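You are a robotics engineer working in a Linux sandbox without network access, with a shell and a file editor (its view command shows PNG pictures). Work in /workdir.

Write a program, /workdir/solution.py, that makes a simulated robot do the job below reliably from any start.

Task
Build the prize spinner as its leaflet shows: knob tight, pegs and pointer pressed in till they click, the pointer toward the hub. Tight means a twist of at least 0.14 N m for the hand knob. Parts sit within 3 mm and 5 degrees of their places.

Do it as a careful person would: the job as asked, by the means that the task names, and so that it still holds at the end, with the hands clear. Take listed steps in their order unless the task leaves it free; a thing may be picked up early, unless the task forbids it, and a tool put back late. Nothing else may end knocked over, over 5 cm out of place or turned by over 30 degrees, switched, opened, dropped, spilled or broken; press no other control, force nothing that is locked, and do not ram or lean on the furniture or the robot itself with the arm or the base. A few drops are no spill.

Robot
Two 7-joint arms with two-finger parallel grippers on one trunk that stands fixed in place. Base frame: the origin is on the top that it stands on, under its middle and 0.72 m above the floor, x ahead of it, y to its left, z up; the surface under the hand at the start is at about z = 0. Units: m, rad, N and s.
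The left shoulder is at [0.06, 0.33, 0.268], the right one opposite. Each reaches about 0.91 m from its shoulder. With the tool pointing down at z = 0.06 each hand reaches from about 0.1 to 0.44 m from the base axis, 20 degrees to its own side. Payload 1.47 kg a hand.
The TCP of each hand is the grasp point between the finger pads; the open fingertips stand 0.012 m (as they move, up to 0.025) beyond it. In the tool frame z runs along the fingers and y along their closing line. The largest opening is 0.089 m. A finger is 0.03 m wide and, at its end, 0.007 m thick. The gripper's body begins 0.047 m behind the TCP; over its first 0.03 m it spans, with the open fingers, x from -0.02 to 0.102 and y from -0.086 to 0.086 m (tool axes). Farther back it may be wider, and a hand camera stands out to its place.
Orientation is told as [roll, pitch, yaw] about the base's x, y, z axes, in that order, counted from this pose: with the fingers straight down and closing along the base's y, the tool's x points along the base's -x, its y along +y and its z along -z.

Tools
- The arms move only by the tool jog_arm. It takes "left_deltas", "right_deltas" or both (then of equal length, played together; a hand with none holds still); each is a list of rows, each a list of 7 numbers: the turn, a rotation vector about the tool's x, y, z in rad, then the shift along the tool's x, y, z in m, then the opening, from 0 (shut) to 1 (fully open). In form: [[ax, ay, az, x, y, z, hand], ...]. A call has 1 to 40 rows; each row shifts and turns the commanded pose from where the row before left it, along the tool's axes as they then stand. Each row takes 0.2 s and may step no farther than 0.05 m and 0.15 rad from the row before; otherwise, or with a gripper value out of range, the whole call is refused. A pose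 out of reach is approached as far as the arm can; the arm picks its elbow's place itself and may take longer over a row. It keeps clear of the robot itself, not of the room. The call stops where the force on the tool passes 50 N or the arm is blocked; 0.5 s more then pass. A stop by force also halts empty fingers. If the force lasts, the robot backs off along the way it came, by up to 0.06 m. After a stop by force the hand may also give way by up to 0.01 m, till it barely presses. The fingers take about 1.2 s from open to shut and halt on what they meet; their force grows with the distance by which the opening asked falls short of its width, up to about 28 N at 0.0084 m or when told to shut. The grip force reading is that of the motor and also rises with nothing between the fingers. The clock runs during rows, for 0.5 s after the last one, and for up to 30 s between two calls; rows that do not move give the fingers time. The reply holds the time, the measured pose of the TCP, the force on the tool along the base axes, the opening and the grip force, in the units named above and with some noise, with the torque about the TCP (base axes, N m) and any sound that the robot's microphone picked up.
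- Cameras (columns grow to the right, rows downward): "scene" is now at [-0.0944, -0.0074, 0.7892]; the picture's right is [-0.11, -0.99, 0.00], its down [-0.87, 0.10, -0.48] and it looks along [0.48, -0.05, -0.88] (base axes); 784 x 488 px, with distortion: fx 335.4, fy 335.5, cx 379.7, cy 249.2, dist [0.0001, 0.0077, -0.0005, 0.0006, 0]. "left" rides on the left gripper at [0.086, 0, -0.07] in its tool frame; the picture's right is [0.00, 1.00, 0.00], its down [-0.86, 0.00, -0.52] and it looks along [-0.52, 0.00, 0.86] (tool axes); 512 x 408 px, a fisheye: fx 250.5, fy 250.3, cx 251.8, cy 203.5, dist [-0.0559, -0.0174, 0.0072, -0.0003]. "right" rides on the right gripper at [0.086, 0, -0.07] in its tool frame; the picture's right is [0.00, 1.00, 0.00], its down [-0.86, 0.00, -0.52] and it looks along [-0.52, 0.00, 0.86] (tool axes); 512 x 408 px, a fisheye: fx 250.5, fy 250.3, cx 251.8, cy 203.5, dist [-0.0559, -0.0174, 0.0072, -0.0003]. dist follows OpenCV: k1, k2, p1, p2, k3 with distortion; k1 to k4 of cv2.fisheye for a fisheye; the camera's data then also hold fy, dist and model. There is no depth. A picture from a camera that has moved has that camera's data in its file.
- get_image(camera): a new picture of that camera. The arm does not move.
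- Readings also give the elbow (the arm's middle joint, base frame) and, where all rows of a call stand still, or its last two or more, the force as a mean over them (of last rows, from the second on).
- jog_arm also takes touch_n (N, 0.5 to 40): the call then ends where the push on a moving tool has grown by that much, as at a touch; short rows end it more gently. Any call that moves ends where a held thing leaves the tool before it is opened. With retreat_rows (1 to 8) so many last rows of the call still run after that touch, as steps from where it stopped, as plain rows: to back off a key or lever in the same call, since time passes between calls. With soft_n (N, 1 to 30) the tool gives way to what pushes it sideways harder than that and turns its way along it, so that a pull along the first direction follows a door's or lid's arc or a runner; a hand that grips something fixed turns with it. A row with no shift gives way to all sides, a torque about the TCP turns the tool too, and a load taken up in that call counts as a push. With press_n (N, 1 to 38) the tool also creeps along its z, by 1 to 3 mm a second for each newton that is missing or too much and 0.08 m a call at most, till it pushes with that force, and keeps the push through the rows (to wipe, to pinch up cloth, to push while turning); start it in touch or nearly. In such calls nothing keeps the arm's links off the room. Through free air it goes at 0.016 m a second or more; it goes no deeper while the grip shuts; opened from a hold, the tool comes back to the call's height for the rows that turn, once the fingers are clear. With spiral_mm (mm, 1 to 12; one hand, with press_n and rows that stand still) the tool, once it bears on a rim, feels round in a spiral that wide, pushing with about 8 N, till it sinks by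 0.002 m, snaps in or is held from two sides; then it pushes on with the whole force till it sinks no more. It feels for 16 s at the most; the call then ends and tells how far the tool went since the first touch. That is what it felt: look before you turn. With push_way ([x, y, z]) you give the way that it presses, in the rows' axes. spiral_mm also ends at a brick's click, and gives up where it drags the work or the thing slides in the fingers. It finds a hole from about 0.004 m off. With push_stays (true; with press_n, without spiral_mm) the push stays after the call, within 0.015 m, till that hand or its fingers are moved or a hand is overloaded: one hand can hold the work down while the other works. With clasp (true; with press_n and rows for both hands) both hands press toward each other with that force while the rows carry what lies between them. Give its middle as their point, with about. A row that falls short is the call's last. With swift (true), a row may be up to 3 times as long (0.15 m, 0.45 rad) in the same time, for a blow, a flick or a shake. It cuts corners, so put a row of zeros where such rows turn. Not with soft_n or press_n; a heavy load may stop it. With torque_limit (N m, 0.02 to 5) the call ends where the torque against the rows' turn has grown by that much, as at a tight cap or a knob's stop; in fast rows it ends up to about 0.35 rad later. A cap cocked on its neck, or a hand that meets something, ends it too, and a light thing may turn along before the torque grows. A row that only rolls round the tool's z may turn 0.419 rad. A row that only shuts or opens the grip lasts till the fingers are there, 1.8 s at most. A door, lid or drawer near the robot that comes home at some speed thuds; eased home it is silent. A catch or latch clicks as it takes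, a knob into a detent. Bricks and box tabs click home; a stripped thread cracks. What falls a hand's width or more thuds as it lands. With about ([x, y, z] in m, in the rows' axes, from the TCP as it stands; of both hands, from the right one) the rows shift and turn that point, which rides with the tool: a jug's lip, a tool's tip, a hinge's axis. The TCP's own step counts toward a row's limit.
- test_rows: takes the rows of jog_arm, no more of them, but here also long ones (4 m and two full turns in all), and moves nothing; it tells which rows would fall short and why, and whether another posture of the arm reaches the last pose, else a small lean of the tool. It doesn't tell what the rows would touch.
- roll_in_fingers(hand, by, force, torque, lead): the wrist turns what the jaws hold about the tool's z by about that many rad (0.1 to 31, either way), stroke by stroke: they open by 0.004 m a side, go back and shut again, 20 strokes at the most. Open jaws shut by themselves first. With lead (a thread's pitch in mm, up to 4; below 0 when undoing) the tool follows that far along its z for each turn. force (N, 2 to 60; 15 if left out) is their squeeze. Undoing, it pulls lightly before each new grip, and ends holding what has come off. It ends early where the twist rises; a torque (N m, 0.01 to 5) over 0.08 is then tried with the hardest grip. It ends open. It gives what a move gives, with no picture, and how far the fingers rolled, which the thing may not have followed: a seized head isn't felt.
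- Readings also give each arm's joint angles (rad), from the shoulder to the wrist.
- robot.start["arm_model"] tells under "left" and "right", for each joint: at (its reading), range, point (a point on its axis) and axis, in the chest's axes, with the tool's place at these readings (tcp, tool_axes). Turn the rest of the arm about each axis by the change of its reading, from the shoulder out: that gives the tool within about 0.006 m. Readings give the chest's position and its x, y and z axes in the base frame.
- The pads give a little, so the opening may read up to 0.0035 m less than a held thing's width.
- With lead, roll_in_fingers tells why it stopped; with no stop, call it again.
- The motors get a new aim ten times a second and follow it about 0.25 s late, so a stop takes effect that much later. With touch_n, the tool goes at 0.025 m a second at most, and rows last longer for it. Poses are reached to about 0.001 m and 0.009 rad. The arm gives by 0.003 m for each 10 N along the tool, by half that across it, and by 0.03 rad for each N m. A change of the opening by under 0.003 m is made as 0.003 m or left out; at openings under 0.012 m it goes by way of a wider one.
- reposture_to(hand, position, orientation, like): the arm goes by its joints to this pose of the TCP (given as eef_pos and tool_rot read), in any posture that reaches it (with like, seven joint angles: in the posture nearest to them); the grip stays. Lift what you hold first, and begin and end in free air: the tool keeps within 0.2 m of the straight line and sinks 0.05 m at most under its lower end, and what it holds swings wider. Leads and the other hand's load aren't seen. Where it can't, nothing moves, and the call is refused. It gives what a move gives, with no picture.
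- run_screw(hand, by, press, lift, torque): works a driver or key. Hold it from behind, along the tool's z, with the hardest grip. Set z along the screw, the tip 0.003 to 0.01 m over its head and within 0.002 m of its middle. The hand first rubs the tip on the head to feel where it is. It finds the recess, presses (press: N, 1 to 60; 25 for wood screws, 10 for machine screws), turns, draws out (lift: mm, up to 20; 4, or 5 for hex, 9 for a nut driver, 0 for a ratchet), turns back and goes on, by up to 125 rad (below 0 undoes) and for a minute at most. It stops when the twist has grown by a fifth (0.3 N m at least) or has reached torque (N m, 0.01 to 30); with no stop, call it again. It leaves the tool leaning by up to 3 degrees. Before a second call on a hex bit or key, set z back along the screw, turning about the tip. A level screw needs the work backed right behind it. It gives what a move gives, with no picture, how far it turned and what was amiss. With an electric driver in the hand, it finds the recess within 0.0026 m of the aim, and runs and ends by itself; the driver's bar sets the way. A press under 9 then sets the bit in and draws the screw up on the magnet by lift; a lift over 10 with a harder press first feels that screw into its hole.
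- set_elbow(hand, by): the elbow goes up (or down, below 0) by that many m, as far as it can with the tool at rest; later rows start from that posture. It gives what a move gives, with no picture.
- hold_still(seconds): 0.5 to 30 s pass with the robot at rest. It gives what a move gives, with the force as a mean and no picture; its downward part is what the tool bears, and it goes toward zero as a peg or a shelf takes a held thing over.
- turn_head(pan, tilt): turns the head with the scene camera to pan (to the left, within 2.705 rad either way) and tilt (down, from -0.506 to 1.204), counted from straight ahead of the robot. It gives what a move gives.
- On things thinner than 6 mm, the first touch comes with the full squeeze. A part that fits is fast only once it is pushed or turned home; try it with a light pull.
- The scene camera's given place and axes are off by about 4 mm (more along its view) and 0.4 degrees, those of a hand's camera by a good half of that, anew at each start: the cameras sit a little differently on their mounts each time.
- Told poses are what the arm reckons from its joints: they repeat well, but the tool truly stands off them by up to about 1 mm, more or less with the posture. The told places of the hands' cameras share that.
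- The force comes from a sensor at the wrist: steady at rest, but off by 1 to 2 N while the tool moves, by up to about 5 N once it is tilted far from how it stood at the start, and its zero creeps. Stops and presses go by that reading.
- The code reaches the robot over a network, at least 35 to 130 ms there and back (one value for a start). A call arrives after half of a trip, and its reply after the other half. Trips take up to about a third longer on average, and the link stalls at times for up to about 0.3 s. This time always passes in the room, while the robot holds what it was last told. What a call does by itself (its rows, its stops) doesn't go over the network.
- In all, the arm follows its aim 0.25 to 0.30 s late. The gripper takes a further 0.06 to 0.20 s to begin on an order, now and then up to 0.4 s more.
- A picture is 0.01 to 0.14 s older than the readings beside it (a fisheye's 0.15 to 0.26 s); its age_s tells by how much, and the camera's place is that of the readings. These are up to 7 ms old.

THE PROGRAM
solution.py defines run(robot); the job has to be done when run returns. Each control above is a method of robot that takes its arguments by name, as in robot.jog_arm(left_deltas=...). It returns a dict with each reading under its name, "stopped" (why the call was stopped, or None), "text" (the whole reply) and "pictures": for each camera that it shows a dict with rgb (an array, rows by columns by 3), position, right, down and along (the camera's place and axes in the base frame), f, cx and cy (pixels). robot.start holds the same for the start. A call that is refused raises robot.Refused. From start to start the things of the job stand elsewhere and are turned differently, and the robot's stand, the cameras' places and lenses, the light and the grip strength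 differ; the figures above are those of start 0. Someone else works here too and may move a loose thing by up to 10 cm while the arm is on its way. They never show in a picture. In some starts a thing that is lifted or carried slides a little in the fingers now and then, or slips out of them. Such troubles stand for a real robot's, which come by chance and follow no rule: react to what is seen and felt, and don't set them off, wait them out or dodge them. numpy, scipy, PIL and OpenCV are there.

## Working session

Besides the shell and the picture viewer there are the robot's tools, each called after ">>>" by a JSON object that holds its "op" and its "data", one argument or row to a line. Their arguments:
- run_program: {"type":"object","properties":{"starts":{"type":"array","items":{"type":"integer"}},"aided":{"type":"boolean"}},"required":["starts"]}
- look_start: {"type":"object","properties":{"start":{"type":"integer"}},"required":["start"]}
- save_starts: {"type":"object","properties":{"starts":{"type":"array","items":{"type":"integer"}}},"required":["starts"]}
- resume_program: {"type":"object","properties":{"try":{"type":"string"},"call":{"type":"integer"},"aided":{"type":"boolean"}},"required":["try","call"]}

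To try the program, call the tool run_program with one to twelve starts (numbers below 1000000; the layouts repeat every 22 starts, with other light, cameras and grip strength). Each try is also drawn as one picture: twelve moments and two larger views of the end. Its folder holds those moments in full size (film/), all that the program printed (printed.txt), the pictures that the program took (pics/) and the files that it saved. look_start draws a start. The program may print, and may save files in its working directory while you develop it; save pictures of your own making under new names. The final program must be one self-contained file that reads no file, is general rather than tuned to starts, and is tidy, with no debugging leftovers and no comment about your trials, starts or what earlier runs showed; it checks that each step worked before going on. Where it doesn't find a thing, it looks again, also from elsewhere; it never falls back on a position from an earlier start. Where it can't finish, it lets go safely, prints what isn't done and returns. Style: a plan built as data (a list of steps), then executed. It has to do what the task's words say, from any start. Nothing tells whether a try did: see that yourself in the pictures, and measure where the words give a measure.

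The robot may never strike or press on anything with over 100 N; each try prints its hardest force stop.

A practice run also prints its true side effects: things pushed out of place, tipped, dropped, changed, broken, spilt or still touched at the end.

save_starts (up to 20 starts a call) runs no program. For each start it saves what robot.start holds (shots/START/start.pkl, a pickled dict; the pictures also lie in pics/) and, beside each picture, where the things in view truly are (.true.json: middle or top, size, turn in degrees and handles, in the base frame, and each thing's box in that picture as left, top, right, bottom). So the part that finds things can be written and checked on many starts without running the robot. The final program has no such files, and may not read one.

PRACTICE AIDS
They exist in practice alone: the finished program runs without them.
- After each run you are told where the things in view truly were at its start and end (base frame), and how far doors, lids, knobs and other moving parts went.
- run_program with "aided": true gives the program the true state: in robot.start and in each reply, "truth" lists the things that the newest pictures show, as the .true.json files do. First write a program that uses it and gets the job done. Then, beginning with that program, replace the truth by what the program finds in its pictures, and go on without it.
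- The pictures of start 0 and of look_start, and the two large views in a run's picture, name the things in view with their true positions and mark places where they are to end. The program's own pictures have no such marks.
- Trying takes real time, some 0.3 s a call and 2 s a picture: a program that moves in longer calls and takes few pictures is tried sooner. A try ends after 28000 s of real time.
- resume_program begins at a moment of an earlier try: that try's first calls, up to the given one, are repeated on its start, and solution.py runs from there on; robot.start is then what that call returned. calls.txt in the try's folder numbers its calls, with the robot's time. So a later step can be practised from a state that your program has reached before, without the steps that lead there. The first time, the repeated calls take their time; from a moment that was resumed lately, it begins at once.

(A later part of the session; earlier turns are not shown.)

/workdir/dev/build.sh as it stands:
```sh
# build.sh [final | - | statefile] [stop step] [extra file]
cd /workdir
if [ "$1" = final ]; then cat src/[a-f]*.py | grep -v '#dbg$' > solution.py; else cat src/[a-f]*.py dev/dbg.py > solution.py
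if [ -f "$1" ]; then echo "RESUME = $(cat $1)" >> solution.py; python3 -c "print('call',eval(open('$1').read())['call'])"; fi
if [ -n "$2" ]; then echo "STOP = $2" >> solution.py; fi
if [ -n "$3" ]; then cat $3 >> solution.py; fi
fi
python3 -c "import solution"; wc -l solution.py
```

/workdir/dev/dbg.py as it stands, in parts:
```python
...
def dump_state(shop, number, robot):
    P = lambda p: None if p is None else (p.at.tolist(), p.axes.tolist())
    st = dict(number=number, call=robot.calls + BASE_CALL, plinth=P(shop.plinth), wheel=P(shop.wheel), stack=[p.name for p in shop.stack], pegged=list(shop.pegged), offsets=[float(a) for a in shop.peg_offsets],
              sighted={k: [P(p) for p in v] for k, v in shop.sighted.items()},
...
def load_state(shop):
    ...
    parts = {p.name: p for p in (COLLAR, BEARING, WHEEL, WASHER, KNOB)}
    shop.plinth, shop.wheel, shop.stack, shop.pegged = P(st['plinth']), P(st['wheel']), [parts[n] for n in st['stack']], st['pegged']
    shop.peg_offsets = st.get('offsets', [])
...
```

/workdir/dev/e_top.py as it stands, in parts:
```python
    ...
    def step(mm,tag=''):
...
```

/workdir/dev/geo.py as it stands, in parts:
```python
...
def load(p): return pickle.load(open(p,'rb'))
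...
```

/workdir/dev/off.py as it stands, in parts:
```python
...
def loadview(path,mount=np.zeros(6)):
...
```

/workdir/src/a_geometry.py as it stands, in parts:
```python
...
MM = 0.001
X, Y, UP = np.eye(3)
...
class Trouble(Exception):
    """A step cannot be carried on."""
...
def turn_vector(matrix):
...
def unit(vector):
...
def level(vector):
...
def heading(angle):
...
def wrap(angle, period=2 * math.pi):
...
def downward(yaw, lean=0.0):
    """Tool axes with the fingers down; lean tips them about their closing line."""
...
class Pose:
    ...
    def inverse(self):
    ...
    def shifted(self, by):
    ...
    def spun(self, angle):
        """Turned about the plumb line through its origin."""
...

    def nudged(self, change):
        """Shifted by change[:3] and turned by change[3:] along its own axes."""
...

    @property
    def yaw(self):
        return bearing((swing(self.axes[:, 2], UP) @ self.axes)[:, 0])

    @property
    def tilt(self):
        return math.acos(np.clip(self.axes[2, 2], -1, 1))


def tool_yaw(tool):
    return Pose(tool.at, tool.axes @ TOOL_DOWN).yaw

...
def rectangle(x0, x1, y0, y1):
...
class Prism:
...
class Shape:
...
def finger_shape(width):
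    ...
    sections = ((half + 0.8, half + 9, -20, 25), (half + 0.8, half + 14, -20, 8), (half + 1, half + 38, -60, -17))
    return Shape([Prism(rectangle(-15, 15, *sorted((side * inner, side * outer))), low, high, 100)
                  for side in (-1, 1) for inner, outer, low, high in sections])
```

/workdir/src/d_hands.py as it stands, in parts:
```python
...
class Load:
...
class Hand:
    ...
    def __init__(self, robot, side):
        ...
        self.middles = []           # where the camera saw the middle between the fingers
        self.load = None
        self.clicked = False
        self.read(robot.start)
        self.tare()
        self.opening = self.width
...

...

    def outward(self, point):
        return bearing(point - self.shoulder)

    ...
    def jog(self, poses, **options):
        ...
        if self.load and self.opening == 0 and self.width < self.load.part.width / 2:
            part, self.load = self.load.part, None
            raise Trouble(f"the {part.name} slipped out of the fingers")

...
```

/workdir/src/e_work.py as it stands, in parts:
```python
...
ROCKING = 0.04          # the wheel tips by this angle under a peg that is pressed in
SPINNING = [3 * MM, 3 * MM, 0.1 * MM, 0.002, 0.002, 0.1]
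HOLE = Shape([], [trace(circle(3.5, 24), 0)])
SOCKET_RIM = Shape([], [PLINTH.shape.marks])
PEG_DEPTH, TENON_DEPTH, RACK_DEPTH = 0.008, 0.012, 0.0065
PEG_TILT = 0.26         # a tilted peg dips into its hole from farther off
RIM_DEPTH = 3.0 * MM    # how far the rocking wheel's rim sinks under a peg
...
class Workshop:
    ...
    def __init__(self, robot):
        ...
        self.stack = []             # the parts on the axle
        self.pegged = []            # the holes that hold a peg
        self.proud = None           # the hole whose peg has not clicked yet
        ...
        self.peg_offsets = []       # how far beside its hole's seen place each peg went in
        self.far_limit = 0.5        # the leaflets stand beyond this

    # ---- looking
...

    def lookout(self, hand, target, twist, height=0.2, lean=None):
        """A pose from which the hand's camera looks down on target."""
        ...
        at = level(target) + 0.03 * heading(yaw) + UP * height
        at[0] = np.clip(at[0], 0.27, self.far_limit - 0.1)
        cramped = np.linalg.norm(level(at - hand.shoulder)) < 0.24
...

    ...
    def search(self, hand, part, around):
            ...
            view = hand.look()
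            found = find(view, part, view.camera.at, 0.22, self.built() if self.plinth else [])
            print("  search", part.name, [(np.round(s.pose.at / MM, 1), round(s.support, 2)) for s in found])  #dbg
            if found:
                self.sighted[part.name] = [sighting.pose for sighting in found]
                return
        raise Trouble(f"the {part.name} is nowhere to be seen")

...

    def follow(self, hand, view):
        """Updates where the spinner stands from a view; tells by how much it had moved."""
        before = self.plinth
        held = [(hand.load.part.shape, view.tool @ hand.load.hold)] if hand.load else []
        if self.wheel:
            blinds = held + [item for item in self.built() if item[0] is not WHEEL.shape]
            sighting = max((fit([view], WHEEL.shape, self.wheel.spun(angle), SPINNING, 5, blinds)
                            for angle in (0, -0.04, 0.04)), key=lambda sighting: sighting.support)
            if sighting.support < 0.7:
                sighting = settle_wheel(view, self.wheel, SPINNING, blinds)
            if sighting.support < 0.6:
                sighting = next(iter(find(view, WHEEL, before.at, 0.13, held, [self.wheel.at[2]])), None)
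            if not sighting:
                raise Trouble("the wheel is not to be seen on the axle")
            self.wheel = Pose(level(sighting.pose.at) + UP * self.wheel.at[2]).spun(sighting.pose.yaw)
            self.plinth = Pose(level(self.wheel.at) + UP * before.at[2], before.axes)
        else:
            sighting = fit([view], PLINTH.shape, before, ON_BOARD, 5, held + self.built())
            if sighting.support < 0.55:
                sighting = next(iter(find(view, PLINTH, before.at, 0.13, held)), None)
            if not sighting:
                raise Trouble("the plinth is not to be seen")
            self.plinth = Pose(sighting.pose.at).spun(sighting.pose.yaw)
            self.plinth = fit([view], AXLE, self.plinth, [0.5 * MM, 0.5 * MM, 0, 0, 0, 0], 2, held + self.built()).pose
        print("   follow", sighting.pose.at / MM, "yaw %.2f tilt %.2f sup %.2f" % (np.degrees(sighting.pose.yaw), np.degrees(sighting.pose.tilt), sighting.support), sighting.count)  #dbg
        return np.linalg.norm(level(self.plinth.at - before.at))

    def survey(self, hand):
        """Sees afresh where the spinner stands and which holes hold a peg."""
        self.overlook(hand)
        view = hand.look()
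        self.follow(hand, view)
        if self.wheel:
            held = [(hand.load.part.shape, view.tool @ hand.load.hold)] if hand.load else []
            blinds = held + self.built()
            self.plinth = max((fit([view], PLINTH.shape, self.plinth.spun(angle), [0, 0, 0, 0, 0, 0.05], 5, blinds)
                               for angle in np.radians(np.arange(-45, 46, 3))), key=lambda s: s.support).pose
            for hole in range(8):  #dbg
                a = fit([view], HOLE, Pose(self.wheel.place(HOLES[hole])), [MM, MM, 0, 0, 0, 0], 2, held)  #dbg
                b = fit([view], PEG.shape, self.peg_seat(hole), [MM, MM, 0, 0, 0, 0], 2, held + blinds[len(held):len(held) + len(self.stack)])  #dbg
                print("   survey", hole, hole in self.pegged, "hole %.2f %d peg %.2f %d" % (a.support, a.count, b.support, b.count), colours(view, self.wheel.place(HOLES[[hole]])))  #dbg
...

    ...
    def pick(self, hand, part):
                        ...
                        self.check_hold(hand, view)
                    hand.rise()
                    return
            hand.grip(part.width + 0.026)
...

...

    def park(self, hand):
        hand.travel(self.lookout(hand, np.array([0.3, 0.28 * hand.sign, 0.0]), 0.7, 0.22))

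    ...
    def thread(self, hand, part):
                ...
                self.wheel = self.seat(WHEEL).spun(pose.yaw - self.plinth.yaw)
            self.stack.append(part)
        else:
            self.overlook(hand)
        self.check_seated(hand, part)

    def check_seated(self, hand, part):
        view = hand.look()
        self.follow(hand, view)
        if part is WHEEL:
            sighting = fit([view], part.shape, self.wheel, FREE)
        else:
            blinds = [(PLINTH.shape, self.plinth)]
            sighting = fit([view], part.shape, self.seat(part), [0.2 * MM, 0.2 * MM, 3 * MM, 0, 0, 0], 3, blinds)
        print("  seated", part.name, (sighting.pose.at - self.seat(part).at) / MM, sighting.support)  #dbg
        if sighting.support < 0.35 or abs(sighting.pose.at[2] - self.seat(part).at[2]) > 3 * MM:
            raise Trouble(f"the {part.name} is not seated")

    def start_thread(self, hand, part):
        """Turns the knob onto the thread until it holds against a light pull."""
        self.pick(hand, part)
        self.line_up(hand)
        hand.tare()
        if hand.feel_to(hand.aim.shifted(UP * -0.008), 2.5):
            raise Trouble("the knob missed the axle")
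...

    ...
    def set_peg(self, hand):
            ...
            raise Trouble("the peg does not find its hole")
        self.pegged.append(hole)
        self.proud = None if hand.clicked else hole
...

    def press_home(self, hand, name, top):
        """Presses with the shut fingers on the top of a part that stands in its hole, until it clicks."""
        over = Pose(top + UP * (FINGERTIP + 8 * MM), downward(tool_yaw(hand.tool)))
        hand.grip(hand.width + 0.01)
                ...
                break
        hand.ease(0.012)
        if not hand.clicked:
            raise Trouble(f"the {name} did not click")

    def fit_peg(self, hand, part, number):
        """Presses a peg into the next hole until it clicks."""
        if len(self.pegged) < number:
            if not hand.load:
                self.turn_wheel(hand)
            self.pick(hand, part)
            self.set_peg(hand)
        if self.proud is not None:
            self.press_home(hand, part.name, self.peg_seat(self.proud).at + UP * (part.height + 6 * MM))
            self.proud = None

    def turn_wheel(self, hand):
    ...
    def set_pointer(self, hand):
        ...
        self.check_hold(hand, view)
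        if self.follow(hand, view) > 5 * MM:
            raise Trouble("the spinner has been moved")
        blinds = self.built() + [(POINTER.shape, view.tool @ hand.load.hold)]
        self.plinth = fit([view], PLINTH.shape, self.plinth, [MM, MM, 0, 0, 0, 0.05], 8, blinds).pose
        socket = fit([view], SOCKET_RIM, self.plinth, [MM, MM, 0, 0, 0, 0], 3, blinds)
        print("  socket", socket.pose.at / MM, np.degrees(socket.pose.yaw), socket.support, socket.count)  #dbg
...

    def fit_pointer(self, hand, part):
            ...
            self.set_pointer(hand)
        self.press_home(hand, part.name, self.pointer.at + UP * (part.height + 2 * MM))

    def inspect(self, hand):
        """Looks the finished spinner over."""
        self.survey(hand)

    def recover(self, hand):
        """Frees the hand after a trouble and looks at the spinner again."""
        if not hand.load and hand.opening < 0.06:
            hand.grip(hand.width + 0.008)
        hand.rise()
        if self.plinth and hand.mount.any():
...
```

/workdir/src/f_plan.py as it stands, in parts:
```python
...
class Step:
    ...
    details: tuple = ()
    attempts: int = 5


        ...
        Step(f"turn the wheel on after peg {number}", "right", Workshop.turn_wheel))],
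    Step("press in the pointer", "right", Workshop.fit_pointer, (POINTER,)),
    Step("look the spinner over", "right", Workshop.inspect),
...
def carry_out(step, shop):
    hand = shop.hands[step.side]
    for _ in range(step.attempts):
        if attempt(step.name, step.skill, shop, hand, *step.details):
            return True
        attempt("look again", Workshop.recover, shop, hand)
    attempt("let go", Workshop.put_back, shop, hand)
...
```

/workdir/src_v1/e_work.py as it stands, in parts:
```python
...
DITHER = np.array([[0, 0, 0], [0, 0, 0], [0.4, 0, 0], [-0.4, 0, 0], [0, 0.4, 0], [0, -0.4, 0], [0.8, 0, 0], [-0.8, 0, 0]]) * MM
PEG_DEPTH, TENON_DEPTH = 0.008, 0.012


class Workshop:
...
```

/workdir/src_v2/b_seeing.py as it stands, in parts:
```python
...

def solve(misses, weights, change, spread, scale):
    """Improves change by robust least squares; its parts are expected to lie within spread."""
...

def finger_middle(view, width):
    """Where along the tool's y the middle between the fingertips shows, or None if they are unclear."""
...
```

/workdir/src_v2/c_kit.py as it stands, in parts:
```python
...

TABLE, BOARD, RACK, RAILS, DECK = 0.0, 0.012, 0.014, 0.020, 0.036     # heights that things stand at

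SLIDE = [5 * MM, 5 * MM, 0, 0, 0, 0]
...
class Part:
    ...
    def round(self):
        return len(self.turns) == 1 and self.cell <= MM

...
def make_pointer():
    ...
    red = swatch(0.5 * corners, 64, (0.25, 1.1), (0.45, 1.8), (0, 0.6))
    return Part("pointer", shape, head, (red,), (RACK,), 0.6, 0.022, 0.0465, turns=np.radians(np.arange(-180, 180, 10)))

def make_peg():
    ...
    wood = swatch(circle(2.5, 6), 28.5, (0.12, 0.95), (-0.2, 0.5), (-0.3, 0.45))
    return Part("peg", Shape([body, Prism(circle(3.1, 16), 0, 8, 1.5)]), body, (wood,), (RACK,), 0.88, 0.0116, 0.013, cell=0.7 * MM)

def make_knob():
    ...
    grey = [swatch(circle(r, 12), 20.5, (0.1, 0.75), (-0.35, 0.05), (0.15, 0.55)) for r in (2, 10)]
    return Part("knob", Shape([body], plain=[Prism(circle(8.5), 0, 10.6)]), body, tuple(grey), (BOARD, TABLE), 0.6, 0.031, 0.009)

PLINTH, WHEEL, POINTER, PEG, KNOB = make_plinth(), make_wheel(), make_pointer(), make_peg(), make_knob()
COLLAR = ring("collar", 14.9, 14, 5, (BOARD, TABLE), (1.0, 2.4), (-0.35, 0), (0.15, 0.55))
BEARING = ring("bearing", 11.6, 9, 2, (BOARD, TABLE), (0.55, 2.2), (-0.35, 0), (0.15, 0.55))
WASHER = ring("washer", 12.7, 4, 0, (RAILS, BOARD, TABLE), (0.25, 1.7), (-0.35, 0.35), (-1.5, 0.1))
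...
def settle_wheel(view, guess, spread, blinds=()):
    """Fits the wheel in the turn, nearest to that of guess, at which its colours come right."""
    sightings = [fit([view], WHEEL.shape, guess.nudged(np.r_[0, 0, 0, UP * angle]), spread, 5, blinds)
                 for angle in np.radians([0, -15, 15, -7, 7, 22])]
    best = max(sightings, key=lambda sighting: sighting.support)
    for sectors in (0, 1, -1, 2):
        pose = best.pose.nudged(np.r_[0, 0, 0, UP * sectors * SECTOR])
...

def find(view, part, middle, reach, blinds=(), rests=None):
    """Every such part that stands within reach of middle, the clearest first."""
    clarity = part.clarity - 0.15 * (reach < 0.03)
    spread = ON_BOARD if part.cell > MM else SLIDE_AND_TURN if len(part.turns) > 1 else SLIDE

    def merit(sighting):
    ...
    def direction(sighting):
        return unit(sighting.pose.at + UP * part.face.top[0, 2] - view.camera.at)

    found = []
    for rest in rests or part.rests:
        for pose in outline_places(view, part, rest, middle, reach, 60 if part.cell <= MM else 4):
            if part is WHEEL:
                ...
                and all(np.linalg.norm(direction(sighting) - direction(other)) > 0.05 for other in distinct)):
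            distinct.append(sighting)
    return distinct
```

```bash
cd /workdir && cp -r src src_v3 && python3 - <<'E'
import re
def sub(path, old, new, count=1):
    s=open(path).read()
    assert s.count(old)>=1, (path, old[:60])
    assert count!=1 or s.count(old)==1, (path, old[:60], s.count(old))
    open(path,'w').write(s.replace(old,new))

# ---- geometry
sub('src/a_geometry.py','''    return Shape([Prism(rectangle(-15, 15, *sorted((side * inner, side * outer))), low, high, 100)
                  for side in (-1, 1) for inner, outer, low, high in sections])
''','''    return Shape([Prism(rectangle(-15, 15, *sorted((side * inner, side * outer))), low, high, 5)
                  for side in (-1, 1) for inner, outer, low, high in sections])


def hand_points(width):
    """Points all over the hand's underside, in the tool's axes."""
    body = [[x, y, -47] for x in range(-20, 103, 10) for y in range(-85, 86, 10) if x <= 20 or abs(y) <= 35]
    return np.concatenate([solid.top[:, :3] for solid in finger_shape(width).solids] + [np.array(body) * MM])
''')

# ---- seeing
sub('src/b_seeing.py','''def finger_middle(''','''def crossing(views, points):
    """Where the lines from the views' cameras through the points come closest together."""
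    rays = [unit(point - view.camera.at) for view, point in zip(views, points)]
    across = [1.002 * np.eye(3) - np.outer(ray, ray) for ray in rays]
    return np.linalg.solve(sum(across), sum(matrix @ point for matrix, point in zip(across, points)))


def finger_middle(''')

# ---- kit
sub('src/c_kit.py','''TABLE, BOARD, RACK, RAILS, DECK = 0.0, 0.012, 0.014, 0.020, 0.036     # heights that things stand at
''','''# Heights that things stand at.  RACK is the bottom of the rack's holes.
TABLE, BOARD, RACK, RAILS, RACK_TOP, DECK = 0.0, 0.012, 0.014, 0.020, 0.022, 0.036
FLOORS = (BOARD, RACK_TOP, TABLE)
''')
sub('src/c_kit.py','''(red,), (RACK,), 0.6,''','''(red,), (RACK, *FLOORS), 0.6,''')
sub('src/c_kit.py','''(wood,), (RACK,), 0.88''','''(wood,), (RACK, *FLOORS), 0.88''')
sub('src/c_kit.py','''tuple(grey), (BOARD, TABLE), 0.6''','''tuple(grey), FLOORS, 0.6''')
sub('src/c_kit.py','''14, 5, (BOARD, TABLE),''','''14, 5, FLOORS,''')
sub('src/c_kit.py','''9, 2, (BOARD, TABLE),''','''9, 2, FLOORS,''')
sub('src/c_kit.py','''    @property
    def round(self):''','''    @property
    def eye(self):
        """The middle of the face that is searched for."""
        return UP * self.face.top[0, 2]

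    @property
    def small(self):
        return self.cell <= MM

    @property
    def round(self):''')
sub('src/c_kit.py','''len(self.turns) == 1 and self.cell <= MM''','''len(self.turns) == 1 and self.small''')
sub('src/c_kit.py','''def find(view, part, middle, reach, blinds=(), rests=None):
    """Every such part that stands within reach of middle, the clearest first."""
    clarity = part.clarity - 0.15 * (reach < 0.03)
    spread = ON_BOARD if part.cell > MM else SLIDE_AND_TURN if len(part.turns) > 1 else SLIDE
''','''def find(view, part, middle, reach, blinds, rests, possible=bool):
    """The poses of all such parts that stand within reach of middle, the clearest first."""
    clarity = part.clarity - 0.15 * (reach < 0.03)
    spread = SLIDE if part.round else SLIDE_AND_TURN if part.small else ON_BOARD
''')
sub('src/c_kit.py','''unit(sighting.pose.at + UP * part.face.top[0, 2] - view.camera.at)''','''unit(sighting.pose.place(part.eye) - view.camera.at)''')
sub('src/c_kit.py','''    for rest in rests or part.rests:
        for pose in outline_places(view, part, rest, middle, reach, 60 if part.cell <= MM else 4):''','''    for rest in rests:
        for pose in filter(possible, outline_places(view, part, rest, middle, reach, 80 if part.small else 4)):''')
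sub('src/c_kit.py','''            distinct.append(sighting)
    return distinct''','''            distinct.append(sighting)
    if distinct: print("    found", part.name, [(*np.round(s.pose.at / MM, 1).tolist(), round(s.support, 2)) for s in distinct])  #dbg
    return [sighting.pose for sighting in distinct]''')

# ---- hands
sub('src/d_hands.py','''        self.load = None
        self.clicked = False
''','''        self.load = None
        self.lost_at = None         # where its load slipped out
        self.clicked = False
''')
sub('src/d_hands.py','''            part, self.load = self.load.part, None
            raise Trouble(f"the {part.name} slipped''','''            part, self.load, self.lost_at = self.load.part, None, self.tool.at
            raise Trouble(f"the {part.name} slipped''')

# ---- work
W='src/e_work.py'
sub(W,'''PEG_DEPTH, TENON_DEPTH, RACK_DEPTH = 0.008, 0.012, 0.0065
''','''PEG_DEPTH, TENON_DEPTH = 0.008, 0.012
FAR_LIMIT = 0.52        # the hands stay short of this, as the leaflets stand beyond the board
''')
sub(W,'''        self.far_limit = 0.5        # the leaflets stand beyond this
''','''        self.failed_grasps = 0
''')
sub(W,'self.far_limit - 0.1','FAR_LIMIT - 0.12')
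sub(W,'''    def lookout(self''','''    def tops(self):
        """The heights of the spinner's faces that a loose part may have come to rest on."""
        return [self.plinth.at[2]] + ([self.wheel.place(WHEEL.eye)[2]] if self.wheel else [])

    def bears(self, pose):
        """Whether a part at pose would stand on what is below it."""
        x, y, _ = self.plinth.inverse().place(pose.at)
        if self.wheel and math.hypot(x, y) < 0.095:
            return abs(pose.at[2] - self.tops()[1]) < 3 * MM
        if -0.09 < x < 0.14 and abs(y) < 0.09:
            return abs(pose.at[2] - self.tops()[0]) < 3 * MM
        return pose.at[2] < RACK_TOP + 3 * MM

    def rests(self, part):
        return [*part.rests, *self.tops()] if part.small else part.rests

    def loose(self, view, part, middle, reach, rests=None):
        """The poses of the loose parts of this kind within reach of middle."""
        return find(view, part, middle, reach, self.built(), rests or self.rests(part), self.bears if part.small else bool)

    def lookout(self''')
sub(W,'''            found = find(view, part, view.camera.at, 0.22, self.built() if self.plinth else [])
            print("  search", part.name, [(np.round(s.pose.at / MM, 1), round(s.support, 2)) for s in found])  #dbg
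            if found:
                self.sighted[part.name] = [sighting.pose for sighting in found]
                return
''','''            found = self.loose(view, part, view.camera.at, 0.22)
            if found:
                self.sighted[part.name] = sorted(found, key=lambda pose: abs(pose.at[2] - part.rests[0]) < 3 * MM)
                return
''')
s=open(W).read()
a=s.index('    def follow(self'); b=s.index('    def park(self')
s=s[:a]+'''    def follow(self, hand, view):
        """Updates where the spinner stands from a view; tells by how much it had moved."""
        before, held = self.plinth, hand.shown_load(view)
        if self.wheel:
            blinds = held + [item for item in self.built() if item[0] is not WHEEL.shape]
            sighting = clearest(fit([view], WHEEL.shape, self.wheel.spun(angle), SPINNING, 5, blinds)
                                for angle in (0, -0.04, 0.04))
            if sighting.support < 0.7:
                sighting = settle_wheel(view, self.wheel, SPINNING, blinds)
            found = [sighting.pose] if sighting.support > 0.6 else find(view, WHEEL, before.at, 0.13, held, [self.wheel.at[2]])
            if not found:
                raise Trouble("the wheel is not to be seen on the axle")
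            self.wheel = Pose(level(found[0].at) + UP * self.wheel.at[2]).spun(found[0].yaw)
            self.plinth = Pose(level(self.wheel.at) + UP * before.at[2], before.axes)
        else:
            sighting = fit([view], PLINTH.shape, before, ON_BOARD, 5, held + self.built())
            found = [sighting.pose] if sighting.support > 0.55 else find(view, PLINTH, before.at, 0.13, held, [DECK])
            if not found:
                raise Trouble("the plinth is not to be seen")
            self.plinth = Pose(found[0].at).spun(found[0].yaw)
            self.plinth = fit([view], AXLE, self.plinth, [0.5 * MM, 0.5 * MM, 0, 0, 0, 0], 2, held + self.built()).pose
        print("   follow", found[0].at / MM, "yaw %.2f tilt %.2f sup %.2f" % (np.degrees(found[0].yaw), np.degrees(found[0].tilt), sighting.support), sighting.count)  #dbg
        return np.linalg.norm(level(self.plinth.at - before.at))

    def survey(self, hand):
        """Sees afresh where the spinner stands and which holes hold a peg; gives the view."""
        self.overlook(hand)
        view = hand.look()
        self.follow(hand, view)
        if self.wheel:
            held = hand.shown_load(view)
            self.plinth = clearest(fit([view], PLINTH.shape, self.plinth.spun(angle), TURNING, 5, held + self.built())
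                                   for angle in np.radians(np.arange(-45, 46, 3))).pose
            blinds = held + self.built()[:len(self.stack)]
            for hole in range(len(HOLES)):
                empty = fit([view], HOLE, Pose(self.wheel.place(HOLES[hole])), NUDGE, 2, blinds).support
                taken = fit([view], PEG.shape, self.peg_seat(hole), NUDGE, 2, blinds).support
                print("   survey", hole, hole in self.pegged, "%.2f %.2f" % (empty, taken))  #dbg
                if empty > 0.85 and taken < 0.5:
                    self.pegged.discard(hole)
                elif taken > 0.85 and empty < 0.7:
                    self.pegged.add(hole)
            self.proud = self.proud if self.proud in self.pegged else None
            print("   plinth yaw %.2f" % np.degrees(self.plinth.yaw))  #dbg
        return view

    def check_hold(self, hand, view, lifted=True):
        """Updates how the held part sits in the fingers."""
        part, hold = hand.load.part, hand.load.hold
        before = view.tool @ hold.shifted(Y * (np.median(hand.middles or [0.0]) - hold.at[1]))
        spread = np.array([2 * MM, 0, 0, 0, 0.02, 0 if part.round else 0.03])
        if part is WHEEL:
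            spread = np.array([2 * MM, 2 * MM, 0, 0.01, 0.01, 0.03])
        sighting = clearest(fit([view], part.shape, before, spread, reach) for reach in (3, 8))
        # A part that has slid down in the fingers shows as if it had come toward the camera.
        toward_camera = (sighting.pose.place(part.eye) - before.place(part.eye)) @ view.tool.axes[:, 0]
        if lifted and (toward_camera > 1.3 * MM or sighting.support < 0.5):
            print("   slid?", toward_camera / MM, sighting.support)  #dbg
            spread[[0, 2]] = 0.3 * MM, 5 * MM
            slid = clearest(fit([view], part.shape, before.shifted(UP * -drop * MM), spread, 5) for drop in (2, 5, 8))
            sighting = slid if slid.support > sighting.support - 0.1 else sighting
        change = before.inverse() @ sighting.pose  #dbg
        print("   hold", part.name, (sighting.pose.at - before.at) @ view.tool.axes / MM, np.degrees(turn_vector(change.axes)), "sup %.2f" % sighting.support, sighting.count, "tw %.2f" % (toward_camera / MM))  #dbg
        if sighting.support < 0.4:
            raise Trouble(f"the {part.name} does not sit right in the fingers")
        hand.load.hold = view.tool.inverse() @ sighting.pose

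    # ---- picking up and putting back

    def grasps(self, hand, part, pose):
        """The tool's poses and openings for taking the part at pose, the handiest first."""
        yaws = hand.outward(pose.at) + np.arange(0.6, 3.7, 0.35)
        lean = LEAN * (part is PEG or np.linalg.norm(level(pose.at - hand.shoulder)) < 0.23)
        if part is POINTER:
            yaws, lean = [pose.yaw + math.pi], 0.0
        elif part is WASHER and abs(pose.at[2] - RAILS) < 3 * MM:
            yaws, lean = [self.plinth.yaw + math.pi, *yaws], 0.0
        height = max(part.grip_height, 1 * MM + 0.015 * math.sin(lean)) + 5 * MM
        for aside, margin in ((0, 0.026), (0, 0.01), (0.007, 0.01), (-0.007, 0.01)):
            for yaw in yaws:
                axes = downward(yaw, lean)
                at = UP * height - axes[:, 2] * (FINGERTIP - 5 * MM) + aside * heading(yaw)
                yield Pose(pose.at + at, axes), part.width + margin

    def choose_grasp(self, hand, part, pose, neighbours):
        """The handiest grasp that the hand comes down to freely; after a failed grasp, the next one."""
        def hits(grasp):
            points = grasp[0].place(hand_points(grasp[1]))
            blocked = points[:, 0] > FAR_LIMIT
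            for shape, place in [(PLINTH.shape, self.plinth), *self.built(), *neighbours]:
                back = place.inverse()
                blocked |= shape.hides(back.place(points), back.place(pose.at + UP * 10), 2 * MM)
            return blocked.sum()

        ranked = sorted(self.grasps(hand, part, pose), key=hits)
        ranked = [grasp for grasp in ranked if hits(grasp) == hits(ranked[0])]
        grasp = ranked[3 * self.failed_grasps % len(ranked)]  #dbg
        print("   grasp: %d free, hits %d, twist %.2f, opening %.3f" % (len(ranked), hits(ranked[0]), hand.twist(grasp[0]), grasp[1] - part.width))  #dbg
        return ranked[3 * self.failed_grasps % len(ranked)]

    def approach(self, hand, part, pose):
        """Measures a sighted part from two sides, and stops over it; gives its pose and the grasp, if it is there."""
        over = UP * (part.height - part.grip_height + 0.02)
        hand.travel(self.lookout(hand, pose.at, 1.5, 0.18), part.width + 0.026)
        far = hand.look()
        first = self.loose(far, part, pose.at, 0.025)
        if not first:
            return None
        pose = first[0]
        neighbours = [(kind.shape, other) for kind in (PEG, POINTER, KNOB) for other in self.loose(far, kind, pose.at, 0.07)
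                      if np.linalg.norm(level(other.at - pose.at)) > 0.01]
        grasp, _ = self.choose_grasp(hand, part, pose, neighbours)
        hand.travel(grasp.shifted(over))
        near = hand.look()
        second = self.loose(near, part, pose.at, 0.02)
        if second and part.small:
            foot = crossing([far, near], [pose.place(part.eye), second[0].place(part.eye)]) - part.eye
            print("   foot", foot / MM)  #dbg
            misses = abs(np.array(self.rests(part)) + self.height_error - foot[2])
            misses[0] -= 2 * MM
            second = self.loose(near, part, foot, 0.008, [self.rests(part)[misses.argmin()]])
        if not second:
            return None
        pose = Pose(second[0].at).spun(second[0].yaw)
        grasp, opening = self.choose_grasp(hand, part, pose, neighbours)
        hand.travel(grasp.shifted(over), opening)
        return pose.shifted(UP * self.height_error * (pose.at[2] < self.tops()[0] - MM)), grasp

    def take(self, hand, part, pose, grasp):
        """Goes down to the grasp and lifts the part; tells whether the hand has it."""
        opening = hand.opening
        if hand.feel_to(grasp, 6):
            hand.grip(0.0)
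            print("  gripped", hand.width, (hand.tool.at - grasp.at) / MM)  #dbg
            if -0.004 < hand.width - part.width < 0.0025:
                view = hand.look()
                pose = pose.spun(wrap(tool_yaw(view.tool) - pose.yaw) * part.round)
                hold = view.tool.inverse() @ pose
                hand.load, hand.lost_at = Load(part, hold.shifted(-Y * hold.at[1]), pose), None
                print("   centred by", hold.at[1] / MM)  #dbg
                if part is not PEG:
                    self.check_hold(hand, view, lifted=False)
        if not hand.load:
            hand.grip(opening)
        hand.rise()
        return bool(hand.load)

    def pick(self, hand, part):
        """Takes up a loose part, unless the hand holds it already."""
        if hand.load:
            return
        around = np.array([0.32, 0.28 * hand.sign, 0.0]) if hand.lost_at is None else hand.lost_at
        for _ in range(6):
            if not self.sighted.get(part.name):
                self.search(hand, part, around)
            pose = self.sighted[part.name].pop(0)
            found = self.approach(hand, part, pose)
            if found and self.take(hand, part, *found):
                self.failed_grasps = 0
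                return
            self.failed_grasps += bool(found)
            around, self.sighted[part.name] = pose.at, []
        raise Trouble(f"the {part.name} could not be picked up")

    def put_back(self, hand):
        """Sets down what the hand holds where it was taken, and clears the hand away."""
        if hand.load:
            home = hand.load.home
            hand.travel(hand.holding_at(home.shifted(UP * 0.02)))
            if hand.load.part.rests[0] == RACK and abs(home.at[2] - self.height_error - RACK) < MM:
                hand.tap_in(home.shifted(UP * (RACK_TOP - RACK)), 3 * MM)
            hand.feel_to(hand.aim.shifted(UP * (home.at[2] - hand.carried.at[2] - 0.5 * MM)), 2.5)
            hand.release(0.006)
        hand.rise()

'''+s[b:]
open(W,'w').write(s)
sub(W,'''SPINNING = [''','''NUDGE = [1 * MM, 1 * MM, 0, 0, 0, 0]
TURNING = [0, 0, 0, 0, 0, 0.05]
SPINNING = [''')
sub(W,'''self.pegged = []            #''','''self.pegged = set()         #''')
sub(W,'self.pegged.append(hole)','self.pegged.add(hole)')
sub(W,'[MM, MM, 0, 0, 0, 0]','NUDGE',2)
sub('src/b_seeing.py','''def solve(misses''','''def clearest(sightings):
    return max(sightings, key=lambda sighting: sighting.support)


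def solve(misses''')
sub('src/c_kit.py','''    sightings = [fit([view], WHEEL.shape, guess.nudged(np.r_[0, 0, 0, UP * angle]), spread, 5, blinds)
                 for angle in np.radians([0, -15, 15, -7, 7, 22])]
    best = max(sightings, key=lambda sighting: sighting.support)
''','''    best = clearest(fit([view], WHEEL.shape, guess.nudged(np.r_[0, 0, 0, UP * angle]), spread, 5, blinds)
                    for angle in np.radians([0, -15, 15, -7, 7, 22]))
''')
sub('src/d_hands.py','''    def outward(self''','''    def shown_load(self, view):
        """The held part, if any, as something in the view's way."""
        return [(self.load.part.shape, view.tool @ self.load.hold)] if self.load else []

    def outward(self''')
sub(W,'''NUDGE, 3,
                      [(PEG.shape, view.tool @ hand.load.hold)])''','''NUDGE, 3, hand.shown_load(view))''')
# seating
s=open(W).read()
a=s.index('''            self.stack.append(part)
        else:
            self.overlook(hand)'''); b=s.index('    def start_thread')
s=s[:a]+'''            self.stack.append(part)
        self.check_seated(hand, part)

    def looks_seated(self, hand, part):
        view = hand.look()
        self.follow(hand, view)
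        if part is WHEEL:
            sighting = fit([view], part.shape, self.wheel, FREE)
        else:
            blinds = [(PLINTH.shape, self.plinth)]
            sighting = fit([view], part.shape, self.seat(part), [0.2 * MM, 0.2 * MM, 3 * MM, 0, 0, 0], 3, blinds)
        print("  seated", part.name, (sighting.pose.at - self.seat(part).at) / MM, sighting.support)  #dbg
        return sighting.support > 0.35 and sighting.pose.at[2] < self.seat(part).at[2] + 3 * MM

    def check_seated(self, hand, part):
        if not self.looks_seated(hand, part):
            self.overlook(hand)
            if not self.looks_seated(hand, part):
                self.stack.remove(part)
                self.wheel, hand.lost_at = None if part is WHEEL else self.wheel, self.plinth.at
                raise Trouble(f"the {part.name} is not in its place")

'''+s[b:]
open(W,'w').write(s)
sub(W,'''        if self.follow(hand, view) > 5 * MM:
            raise Trouble("the spinner has been moved")
        blinds = self.built() + [(POINTER.shape, view.tool @ hand.load.hold)]
''','''        blinds = self.built() + hand.shown_load(view)
''')
sub(W,'''        self.plinth = fit([view], PLINTH.shape, self.plinth, [MM, MM, 0, 0, 0, 0.05], 8, blinds).pose
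        socket = fit([view], SOCKET_RIM, self.plinth, NUDGE, 3, blinds)''','''        plinth = fit([view], PLINTH.shape, self.plinth, np.add(NUDGE, TURNING), 8, blinds).pose
        socket = fit([view], SOCKET_RIM, plinth, NUDGE, 3, blinds)''')
sub(W,'''        if len(self.pegged) < number:
            if not hand.load:
                self.turn_wheel(hand)
            self.pick(hand, part)
            self.set_peg(hand)
        if self.proud is not None:
            self.press_home(hand, part.name, self.peg_seat(self.proud).at + UP * (part.height + 6 * MM))
            self.proud = None
''','''        while len(self.pegged) < number or self.proud is not None:
            if self.proud is None:
                if not hand.load and hand.lost_at is None:
                    self.turn_wheel(hand)
                self.pick(hand, part)
                self.set_peg(hand)
            else:
                self.press_home(hand, part, self.peg_seat(self.proud), 6 * MM)
                self.proud = None

    def check_pegs(self, hand):
        """Makes sure that every hole holds a peg."""
        self.survey(hand)
        self.fit_peg(hand, PEG, len(HOLES))
        self.turn_wheel(hand)
''')
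sub(W,'''    def press_home(self, hand, name, top):
        """Presses with the shut fingers on the top of a part that stands in its hole, until it clicks."""
''','''    def press_home(self, hand, part, seat, proud):
        """Presses with the shut fingers on the top of a part that stands proud of its seat, until it clicks."""
        top = seat.at + UP * (part.height + proud)
''')
sub(W,'''        hand.ease(0.012)
        if not hand.clicked:
            raise Trouble(f"the {name} did not click")
''','''        home = hand.clicked or (hand.pressure > 28 and height < top[2] - proud + 1 * MM)
        hand.ease(0.012)
        if not home:
            raise Trouble(f"the {part.name} did not click")
''')
sub(W,'''        self.press_home(hand, part.name, self.pointer.at + UP * (part.height + 2 * MM))
''','''        self.press_home(hand, part, self.pointer, 2 * MM)
''')
sub(W,'''        """Looks the finished spinner over."""
        self.survey(hand)
''','''        """Looks the finished spinner over."""
        view = self.survey(hand)
        pointer = fit([view], POINTER.shape, self.plinth @ Pose(SOCKET - UP * TENON_DEPTH), np.add(NUDGE, TURNING), 3,
                      [(PLINTH.shape, self.plinth), *self.built()])
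        print("  pointer", (pointer.pose.at - self.pointer.at) / MM, pointer.support, pointer.count)  #dbg
        if self.empty_holes() or pointer.support < 0.4:
            raise Trouble("a peg or the pointer is not to be seen in its place")
''')
sub(W,'''        hand.rise()
        if self.plinth and hand.mount.any():''','''        self.sighted.clear()
        hand.rise()
        if self.plinth and hand.mount.any():''')
F='src/f_plan.py'
sub(F,'''    Step("press in the pointer"''','''    Step("check the pegs", "right", Workshop.check_pegs),
    Step("press in the pointer"''')
sub(F,'''    for _ in range(step.attempts):
        if attempt(step.name, step.skill, shop, hand, *step.details):
            return True
''','''    for number in range(step.attempts):
        if attempt(step.name, step.skill, shop, hand, *step.details):
            return True
        if number % 3 == 2:
            attempt("put back for a new grip", Workshop.put_back, shop, hand)
''')
sub(F,'attempts: int = 5','attempts: int = 8')
D='dev/dbg.py'
sub(D,"pegged=list(shop.pegged)","pegged=[int(h) for h in shop.pegged]")
sub(D,"[parts[n] for n in st['stack']], st['pegged']","[parts[n] for n in st['stack']], set(st['pegged'])")
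E
sh dev/build.sh; grep -n "dataclass" src/*.py; grep -n "self.sighted" src/e_work.py
```

```text
1578 solution.py
src/a_geometry.py:7:from dataclasses import dataclass, field
src/a_geometry.py:70:@dataclass
src/b_seeing.py:84:@dataclass
src/b_seeing.py:96:@dataclass
src/c_kit.py:15:@dataclass
src/d_hands.py:11:@dataclass
src/f_plan.py:5:@dataclass
35:        self.sighted = {}           # where loose parts were last seen
92:                self.sighted[part.name] = sorted(found, key=lambda pose: abs(pose.at[2] - part.rests[0]) < 3 * MM)
262:            if not self.sighted.get(part.name):
264:            pose = self.sighted[part.name].pop(0)
270:            around, self.sighted[part.name] = pose.at, []
291:        self.sighted["wheel"] = [Pose(level(self.calibrate(hand, self.sighted["wheel"][0]).at) + UP * BOARD)]
296:        self.plinth = self.sighted["plinth"][0]
648:        self.sighted.clear()
```

```bash
cd /workdir && python3 - <<'E'
def sub(path, old, new, count=1):
    s=open(path).read()
    assert s.count(old)==count, (path, old[:60], s.count(old))
    open(path,'w').write(s.replace(old,new))
W='src/e_work.py'
s=open(W).read()
a=s.index('        def hits(grasp):'); b=s.index('    def approach(')
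s=s[:a]+'''        def hits(tool, opening):
            points = tool.place(hand_points(opening))
            blocked = points[:, 0] > FAR_LIMIT
            for shape, place in [(PLINTH.shape, self.plinth), *self.built(), *neighbours]:
                back = place.inverse()
                blocked |= shape.hides(back.place(points), back.place(pose.at + UP * 10), 2 * MM)
            return blocked.sum()

        grasps = list(self.grasps(hand, part, pose))
        counts = np.array([hits(*grasp) for grasp in grasps])
        best = np.flatnonzero(counts == counts.min())
        print("   grasp: %d free, hits %d, first %d" % (len(best), counts.min(), best[0]))  #dbg
        return grasps[best[3 * self.failed_grasps % len(best)]]

'''+s[b:]
open(W,'w').write(s)
sub('src/c_kit.py','@dataclass\nclass Part','@dataclass(eq=False)\nclass Part')
E
cat > dev/shop.py <<'E'
# offline workshop from a state file
exec(open('/workdir/dev/off.py').read())
for f in ('d_hands','e_work'): exec(open(f'/workdir/src/{f}.py').read())
def mkshop(run,step):
    st=eval(open(f'/workdir/runs/{run}/state{step:02d}.txt').read())
    P=lambda p: None if p is None else Pose(np.array(p[0]),np.array(p[1]))
    shop=Workshop.__new__(Workshop); parts={p.name:p for p in (COLLAR,BEARING,WHEEL,WASHER,KNOB)}
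    shop.plinth,shop.wheel,shop.stack,shop.pegged=P(st['plinth']),P(st['wheel']),[parts[n] for n in st['stack']],set(st['pegged'])
    shop.height_error=st['other']['height_error']; shop.failed_grasps=0; shop.sighted={}; shop.proud=None
    shop.hands={}
    for side,h in st['hands'].items():
        hand=Hand.__new__(Hand); hand.side=side; hand.sign=1 if side=='left' else -1; hand.shoulder=np.array([.06,.33*hand.sign,.268]); hand.mount=np.array(h['mount']); hand.load=None; hand.middles=h['middles']
        shop.hands[side]=hand
    return shop
def slook(shop,run,n):
    f=glob.glob(f'/workdir/runs/{run}/look{n:03d}_*.pkl')[0]
    return loadview(f,shop.hands['left' if 'left' in f.split('/')[-1] else 'right'].mount)
def tr(v,name): return [(*np.round(np.array(t['centre'])*1000).astype(int).tolist(),t['tilt']) for t in v.truth if name in t['name']]
E
cat > dev/x7.py <<'E'
exec(open('/workdir/dev/shop.py').read())
for run,step,n,part in [('038_start1',2,6,COLLAR),('038_start1',3,11,BEARING),('038_start1',6,24,WASHER),('038_start1',7,29,KNOB),('038_start1',8,34,PEG),('038_start1',24,79,POINTER),('038_start0',16,64,PEG),('038_start2',16,64,PEG),('038_start2',16,64,WASHER),('038_start2',16,64,KNOB),('038_start2',16,64,POINTER)]:
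    shop=mkshop(run,step); v=slook(shop,run,n); t=time.time()
    print(run,n,part.name,tr(v,part.name)); f=shop.loose(v,part,v.camera.at,.22); print('    time %.1f'%(time.time()-t))
    if f:
        t=time.time(); g=shop.choose_grasp(shop.hands[v.side],part,f[0],[]); print('    time %.1f'%(time.time()-t))
E
python3 dev/x7.py
```

```text
038_start1 6 collar [(229, 334, 19, 0)]
    found collar [(228.1, 334.3, 12.0, 0.86)]
    time 0.4
   grasp: 36 free, hits 0, first 0
    time 0.1
038_start1 11 bearing [(227, 259, 17, 0)]
    found bearing [(226.8, 259.2, 12.0, 0.94)]
    time 0.4
   grasp: 36 free, hits 0, first 0
    time 0.1
038_start1 24 washer [(354, -392, 22, 0)]
    found washer [(355.0, -391.3, 20.0, 0.88)]
    time 0.6
   grasp: 40 free, hits 0, first 0
    time 0.2
038_start1 29 knob [(356, -314, 23, 0)]
    found knob [(356.6, -313.4, 12.0, 0.83)]
    time 0.5
   grasp: 36 free, hits 0, first 0
    time 0.1
038_start1 34 peg [(213, -216, 29, 0), (211, -274, 29, 0), (210, -332, 29, 0), (209, -390, 29, 0), (273, -217, 29, 0), (271, -275, 29, 0), (270, -333, 29, 0), (269, -391, 29, 0)]
    found peg [(270.8, -332.7, 14.0, 1.0), (271.8, -274.4, 14.0, 1.0), (211.6, -273.2, 14.0, 1.0), (269.6, -390.7, 14.0, 1.0), (273.0, -216.1, 14.0, 1.0), (212.7, -214.9, 14.0, 1.0), (210.5, -331.4, 14.0, 1.0)]
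    time 3.1
   grasp: 36 free, hits 0, first 0
    time 0.2
038_start1 79 pointer [(356, -234, 46, 0)]
    found pointer [(362.9, -233.2, 14.0, 0.96)]
    time 4.1
   grasp: 4 free, hits 0, first 0
    time 0.0
038_start0 64 peg [(236, -219, 37, 0), (354, -53, 75, 3), (354, -115, 75, 5), (221, -402, 29, 0), (283, -229, 29, 0), (310, -9, 75, 4), (249, -9, 76, 3), (281, -403, 29, 0)]
    found peg [(249.6, -13.6, 68.9, 1.0), (351.8, -115.8, 68.9, 0.98), (309.2, -13.7, 68.9, 0.95)]
    time 1.2
   grasp: 36 free, hits 0, first 0
    time 0.2
038_start2 64 peg [(243, -237, 29, 0), (374, -61, 75, 1), (374, -122, 76, 3), (243, -411, 29, 0), (303, -237, 29, 0), (269, -17, 76, 1), (330, -17, 76, 1), (309, -335, 37, 0)]
    found peg [(328.9, -21.2, 68.8, 0.94)]
    time 1.1
   grasp: 32 free, hits 0, first 0
    time 0.2
038_start2 64 washer [(299, -92, 88, 0)]
    time 0.4
038_start2 64 knob [(299, -91, 102, 0)]
    time 0.4
038_start2 64 pointer [(387, -252, 46, 0)]
    time 3.8
```

```bash
cd /workdir && python3 - <<'E'
def sub(path, old, new, count=1):
    s=open(path).read()
    assert s.count(old)==count, (path, old[:60], s.count(old))
    open(path,'w').write(s.replace(old,new))
W='src/e_work.py'
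sub(W,'''            return abs(pose.at[2] - self.tops()[1]) < 3 * MM
''','''            free = all(np.linalg.norm(level(pose.at - self.peg_seat(hole).at)) > PEG.width for hole in self.pegged)
            return free and abs(pose.at[2] - self.tops()[1]) < 3 * MM
''')
E
cat > dev/x7.py <<'E'
exec(open('/workdir/dev/shop.py').read())
for run,step,n,part in [('038_start0',16,64,PEG),('038_start2',16,64,PEG),('038_start0',20,80,PEG),('038_start0',20,81,PEG),('038_start0',20,85,PEG),('038_start0',20,86,PEG),('038_start0',20,93,PEG),('038_start2',20,73,PEG),('038_start2',20,74,PEG),('038_start2',20,75,PEG),('038_start2',20,78,PEG)]:
    shop=mkshop(run,step); v=slook(shop,run,n); t=time.time()
    print(run,n,part.name,np.round(v.tool.at*1000),[p for p in tr(v,part.name) if p[2]<70]); f=shop.loose(v,part,v.camera.at,.22)
E
python3 dev/x7.py; sh dev/build.sh
```

```text
038_start0 64 peg [280. -54. 210.] [(236, -219, 37, 0), (221, -402, 29, 0), (283, -229, 29, 0), (281, -403, 29, 0)]
038_start2 64 peg [302. -61. 210.] [(243, -237, 29, 0), (243, -411, 29, 0), (303, -237, 29, 0), (309, -335, 37, 0)]
038_start0 80 peg [ 341. -258.  200.] [(236, -219, 37, 0), (221, -402, 29, 0)]
    found peg [(234.0, -216.1, 14.0, 1.0)]
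038_start0 81 peg [ 235. -213.   86.] [(236, -219, 37, 0), (221, -402, 29, 0)]
    found peg [(236.2, -219.1, 22.0, 1.0)]
038_start0 85 peg [ 235. -208.   86.] [(236, -215, 37, 0), (221, -402, 29, 0)]
    found peg [(236.1, -214.4, 22.0, 1.0)]
038_start0 86 peg [ 239. -208.   52.] [(236, -215, 37, 0), (221, -402, 29, 0)]
038_start0 93 peg [ 333. -152.  200.] [(249, -191, 18, 90), (221, -402, 29, 0)]
038_start2 73 peg [ 341. -259.  200.] [(243, -411, 29, 0), (309, -335, 37, 0)]
    found peg [(310.4, -335.6, 14.0, 0.96)]
038_start2 74 peg [ 314. -334.   86.] [(243, -411, 29, 0), (309, -335, 37, 0)]
    found peg [(242.6, -411.4, 14.0, 1.0), (308.8, -334.7, 22.0, 1.0)]
038_start2 75 peg [ 315. -331.   52.] [(243, -411, 29, 0), (309, -335, 37, 0)]
    found peg [(242.9, -411.5, 14.0, 1.0)]
038_start2 78 peg [ 309. -333.   86.] [(243, -411, 29, 0), (304, -335, 37, 0)]
    found peg [(242.8, -411.4, 14.0, 1.0), (304.2, -334.8, 22.0, 1.0)]
1579 solution.py
```

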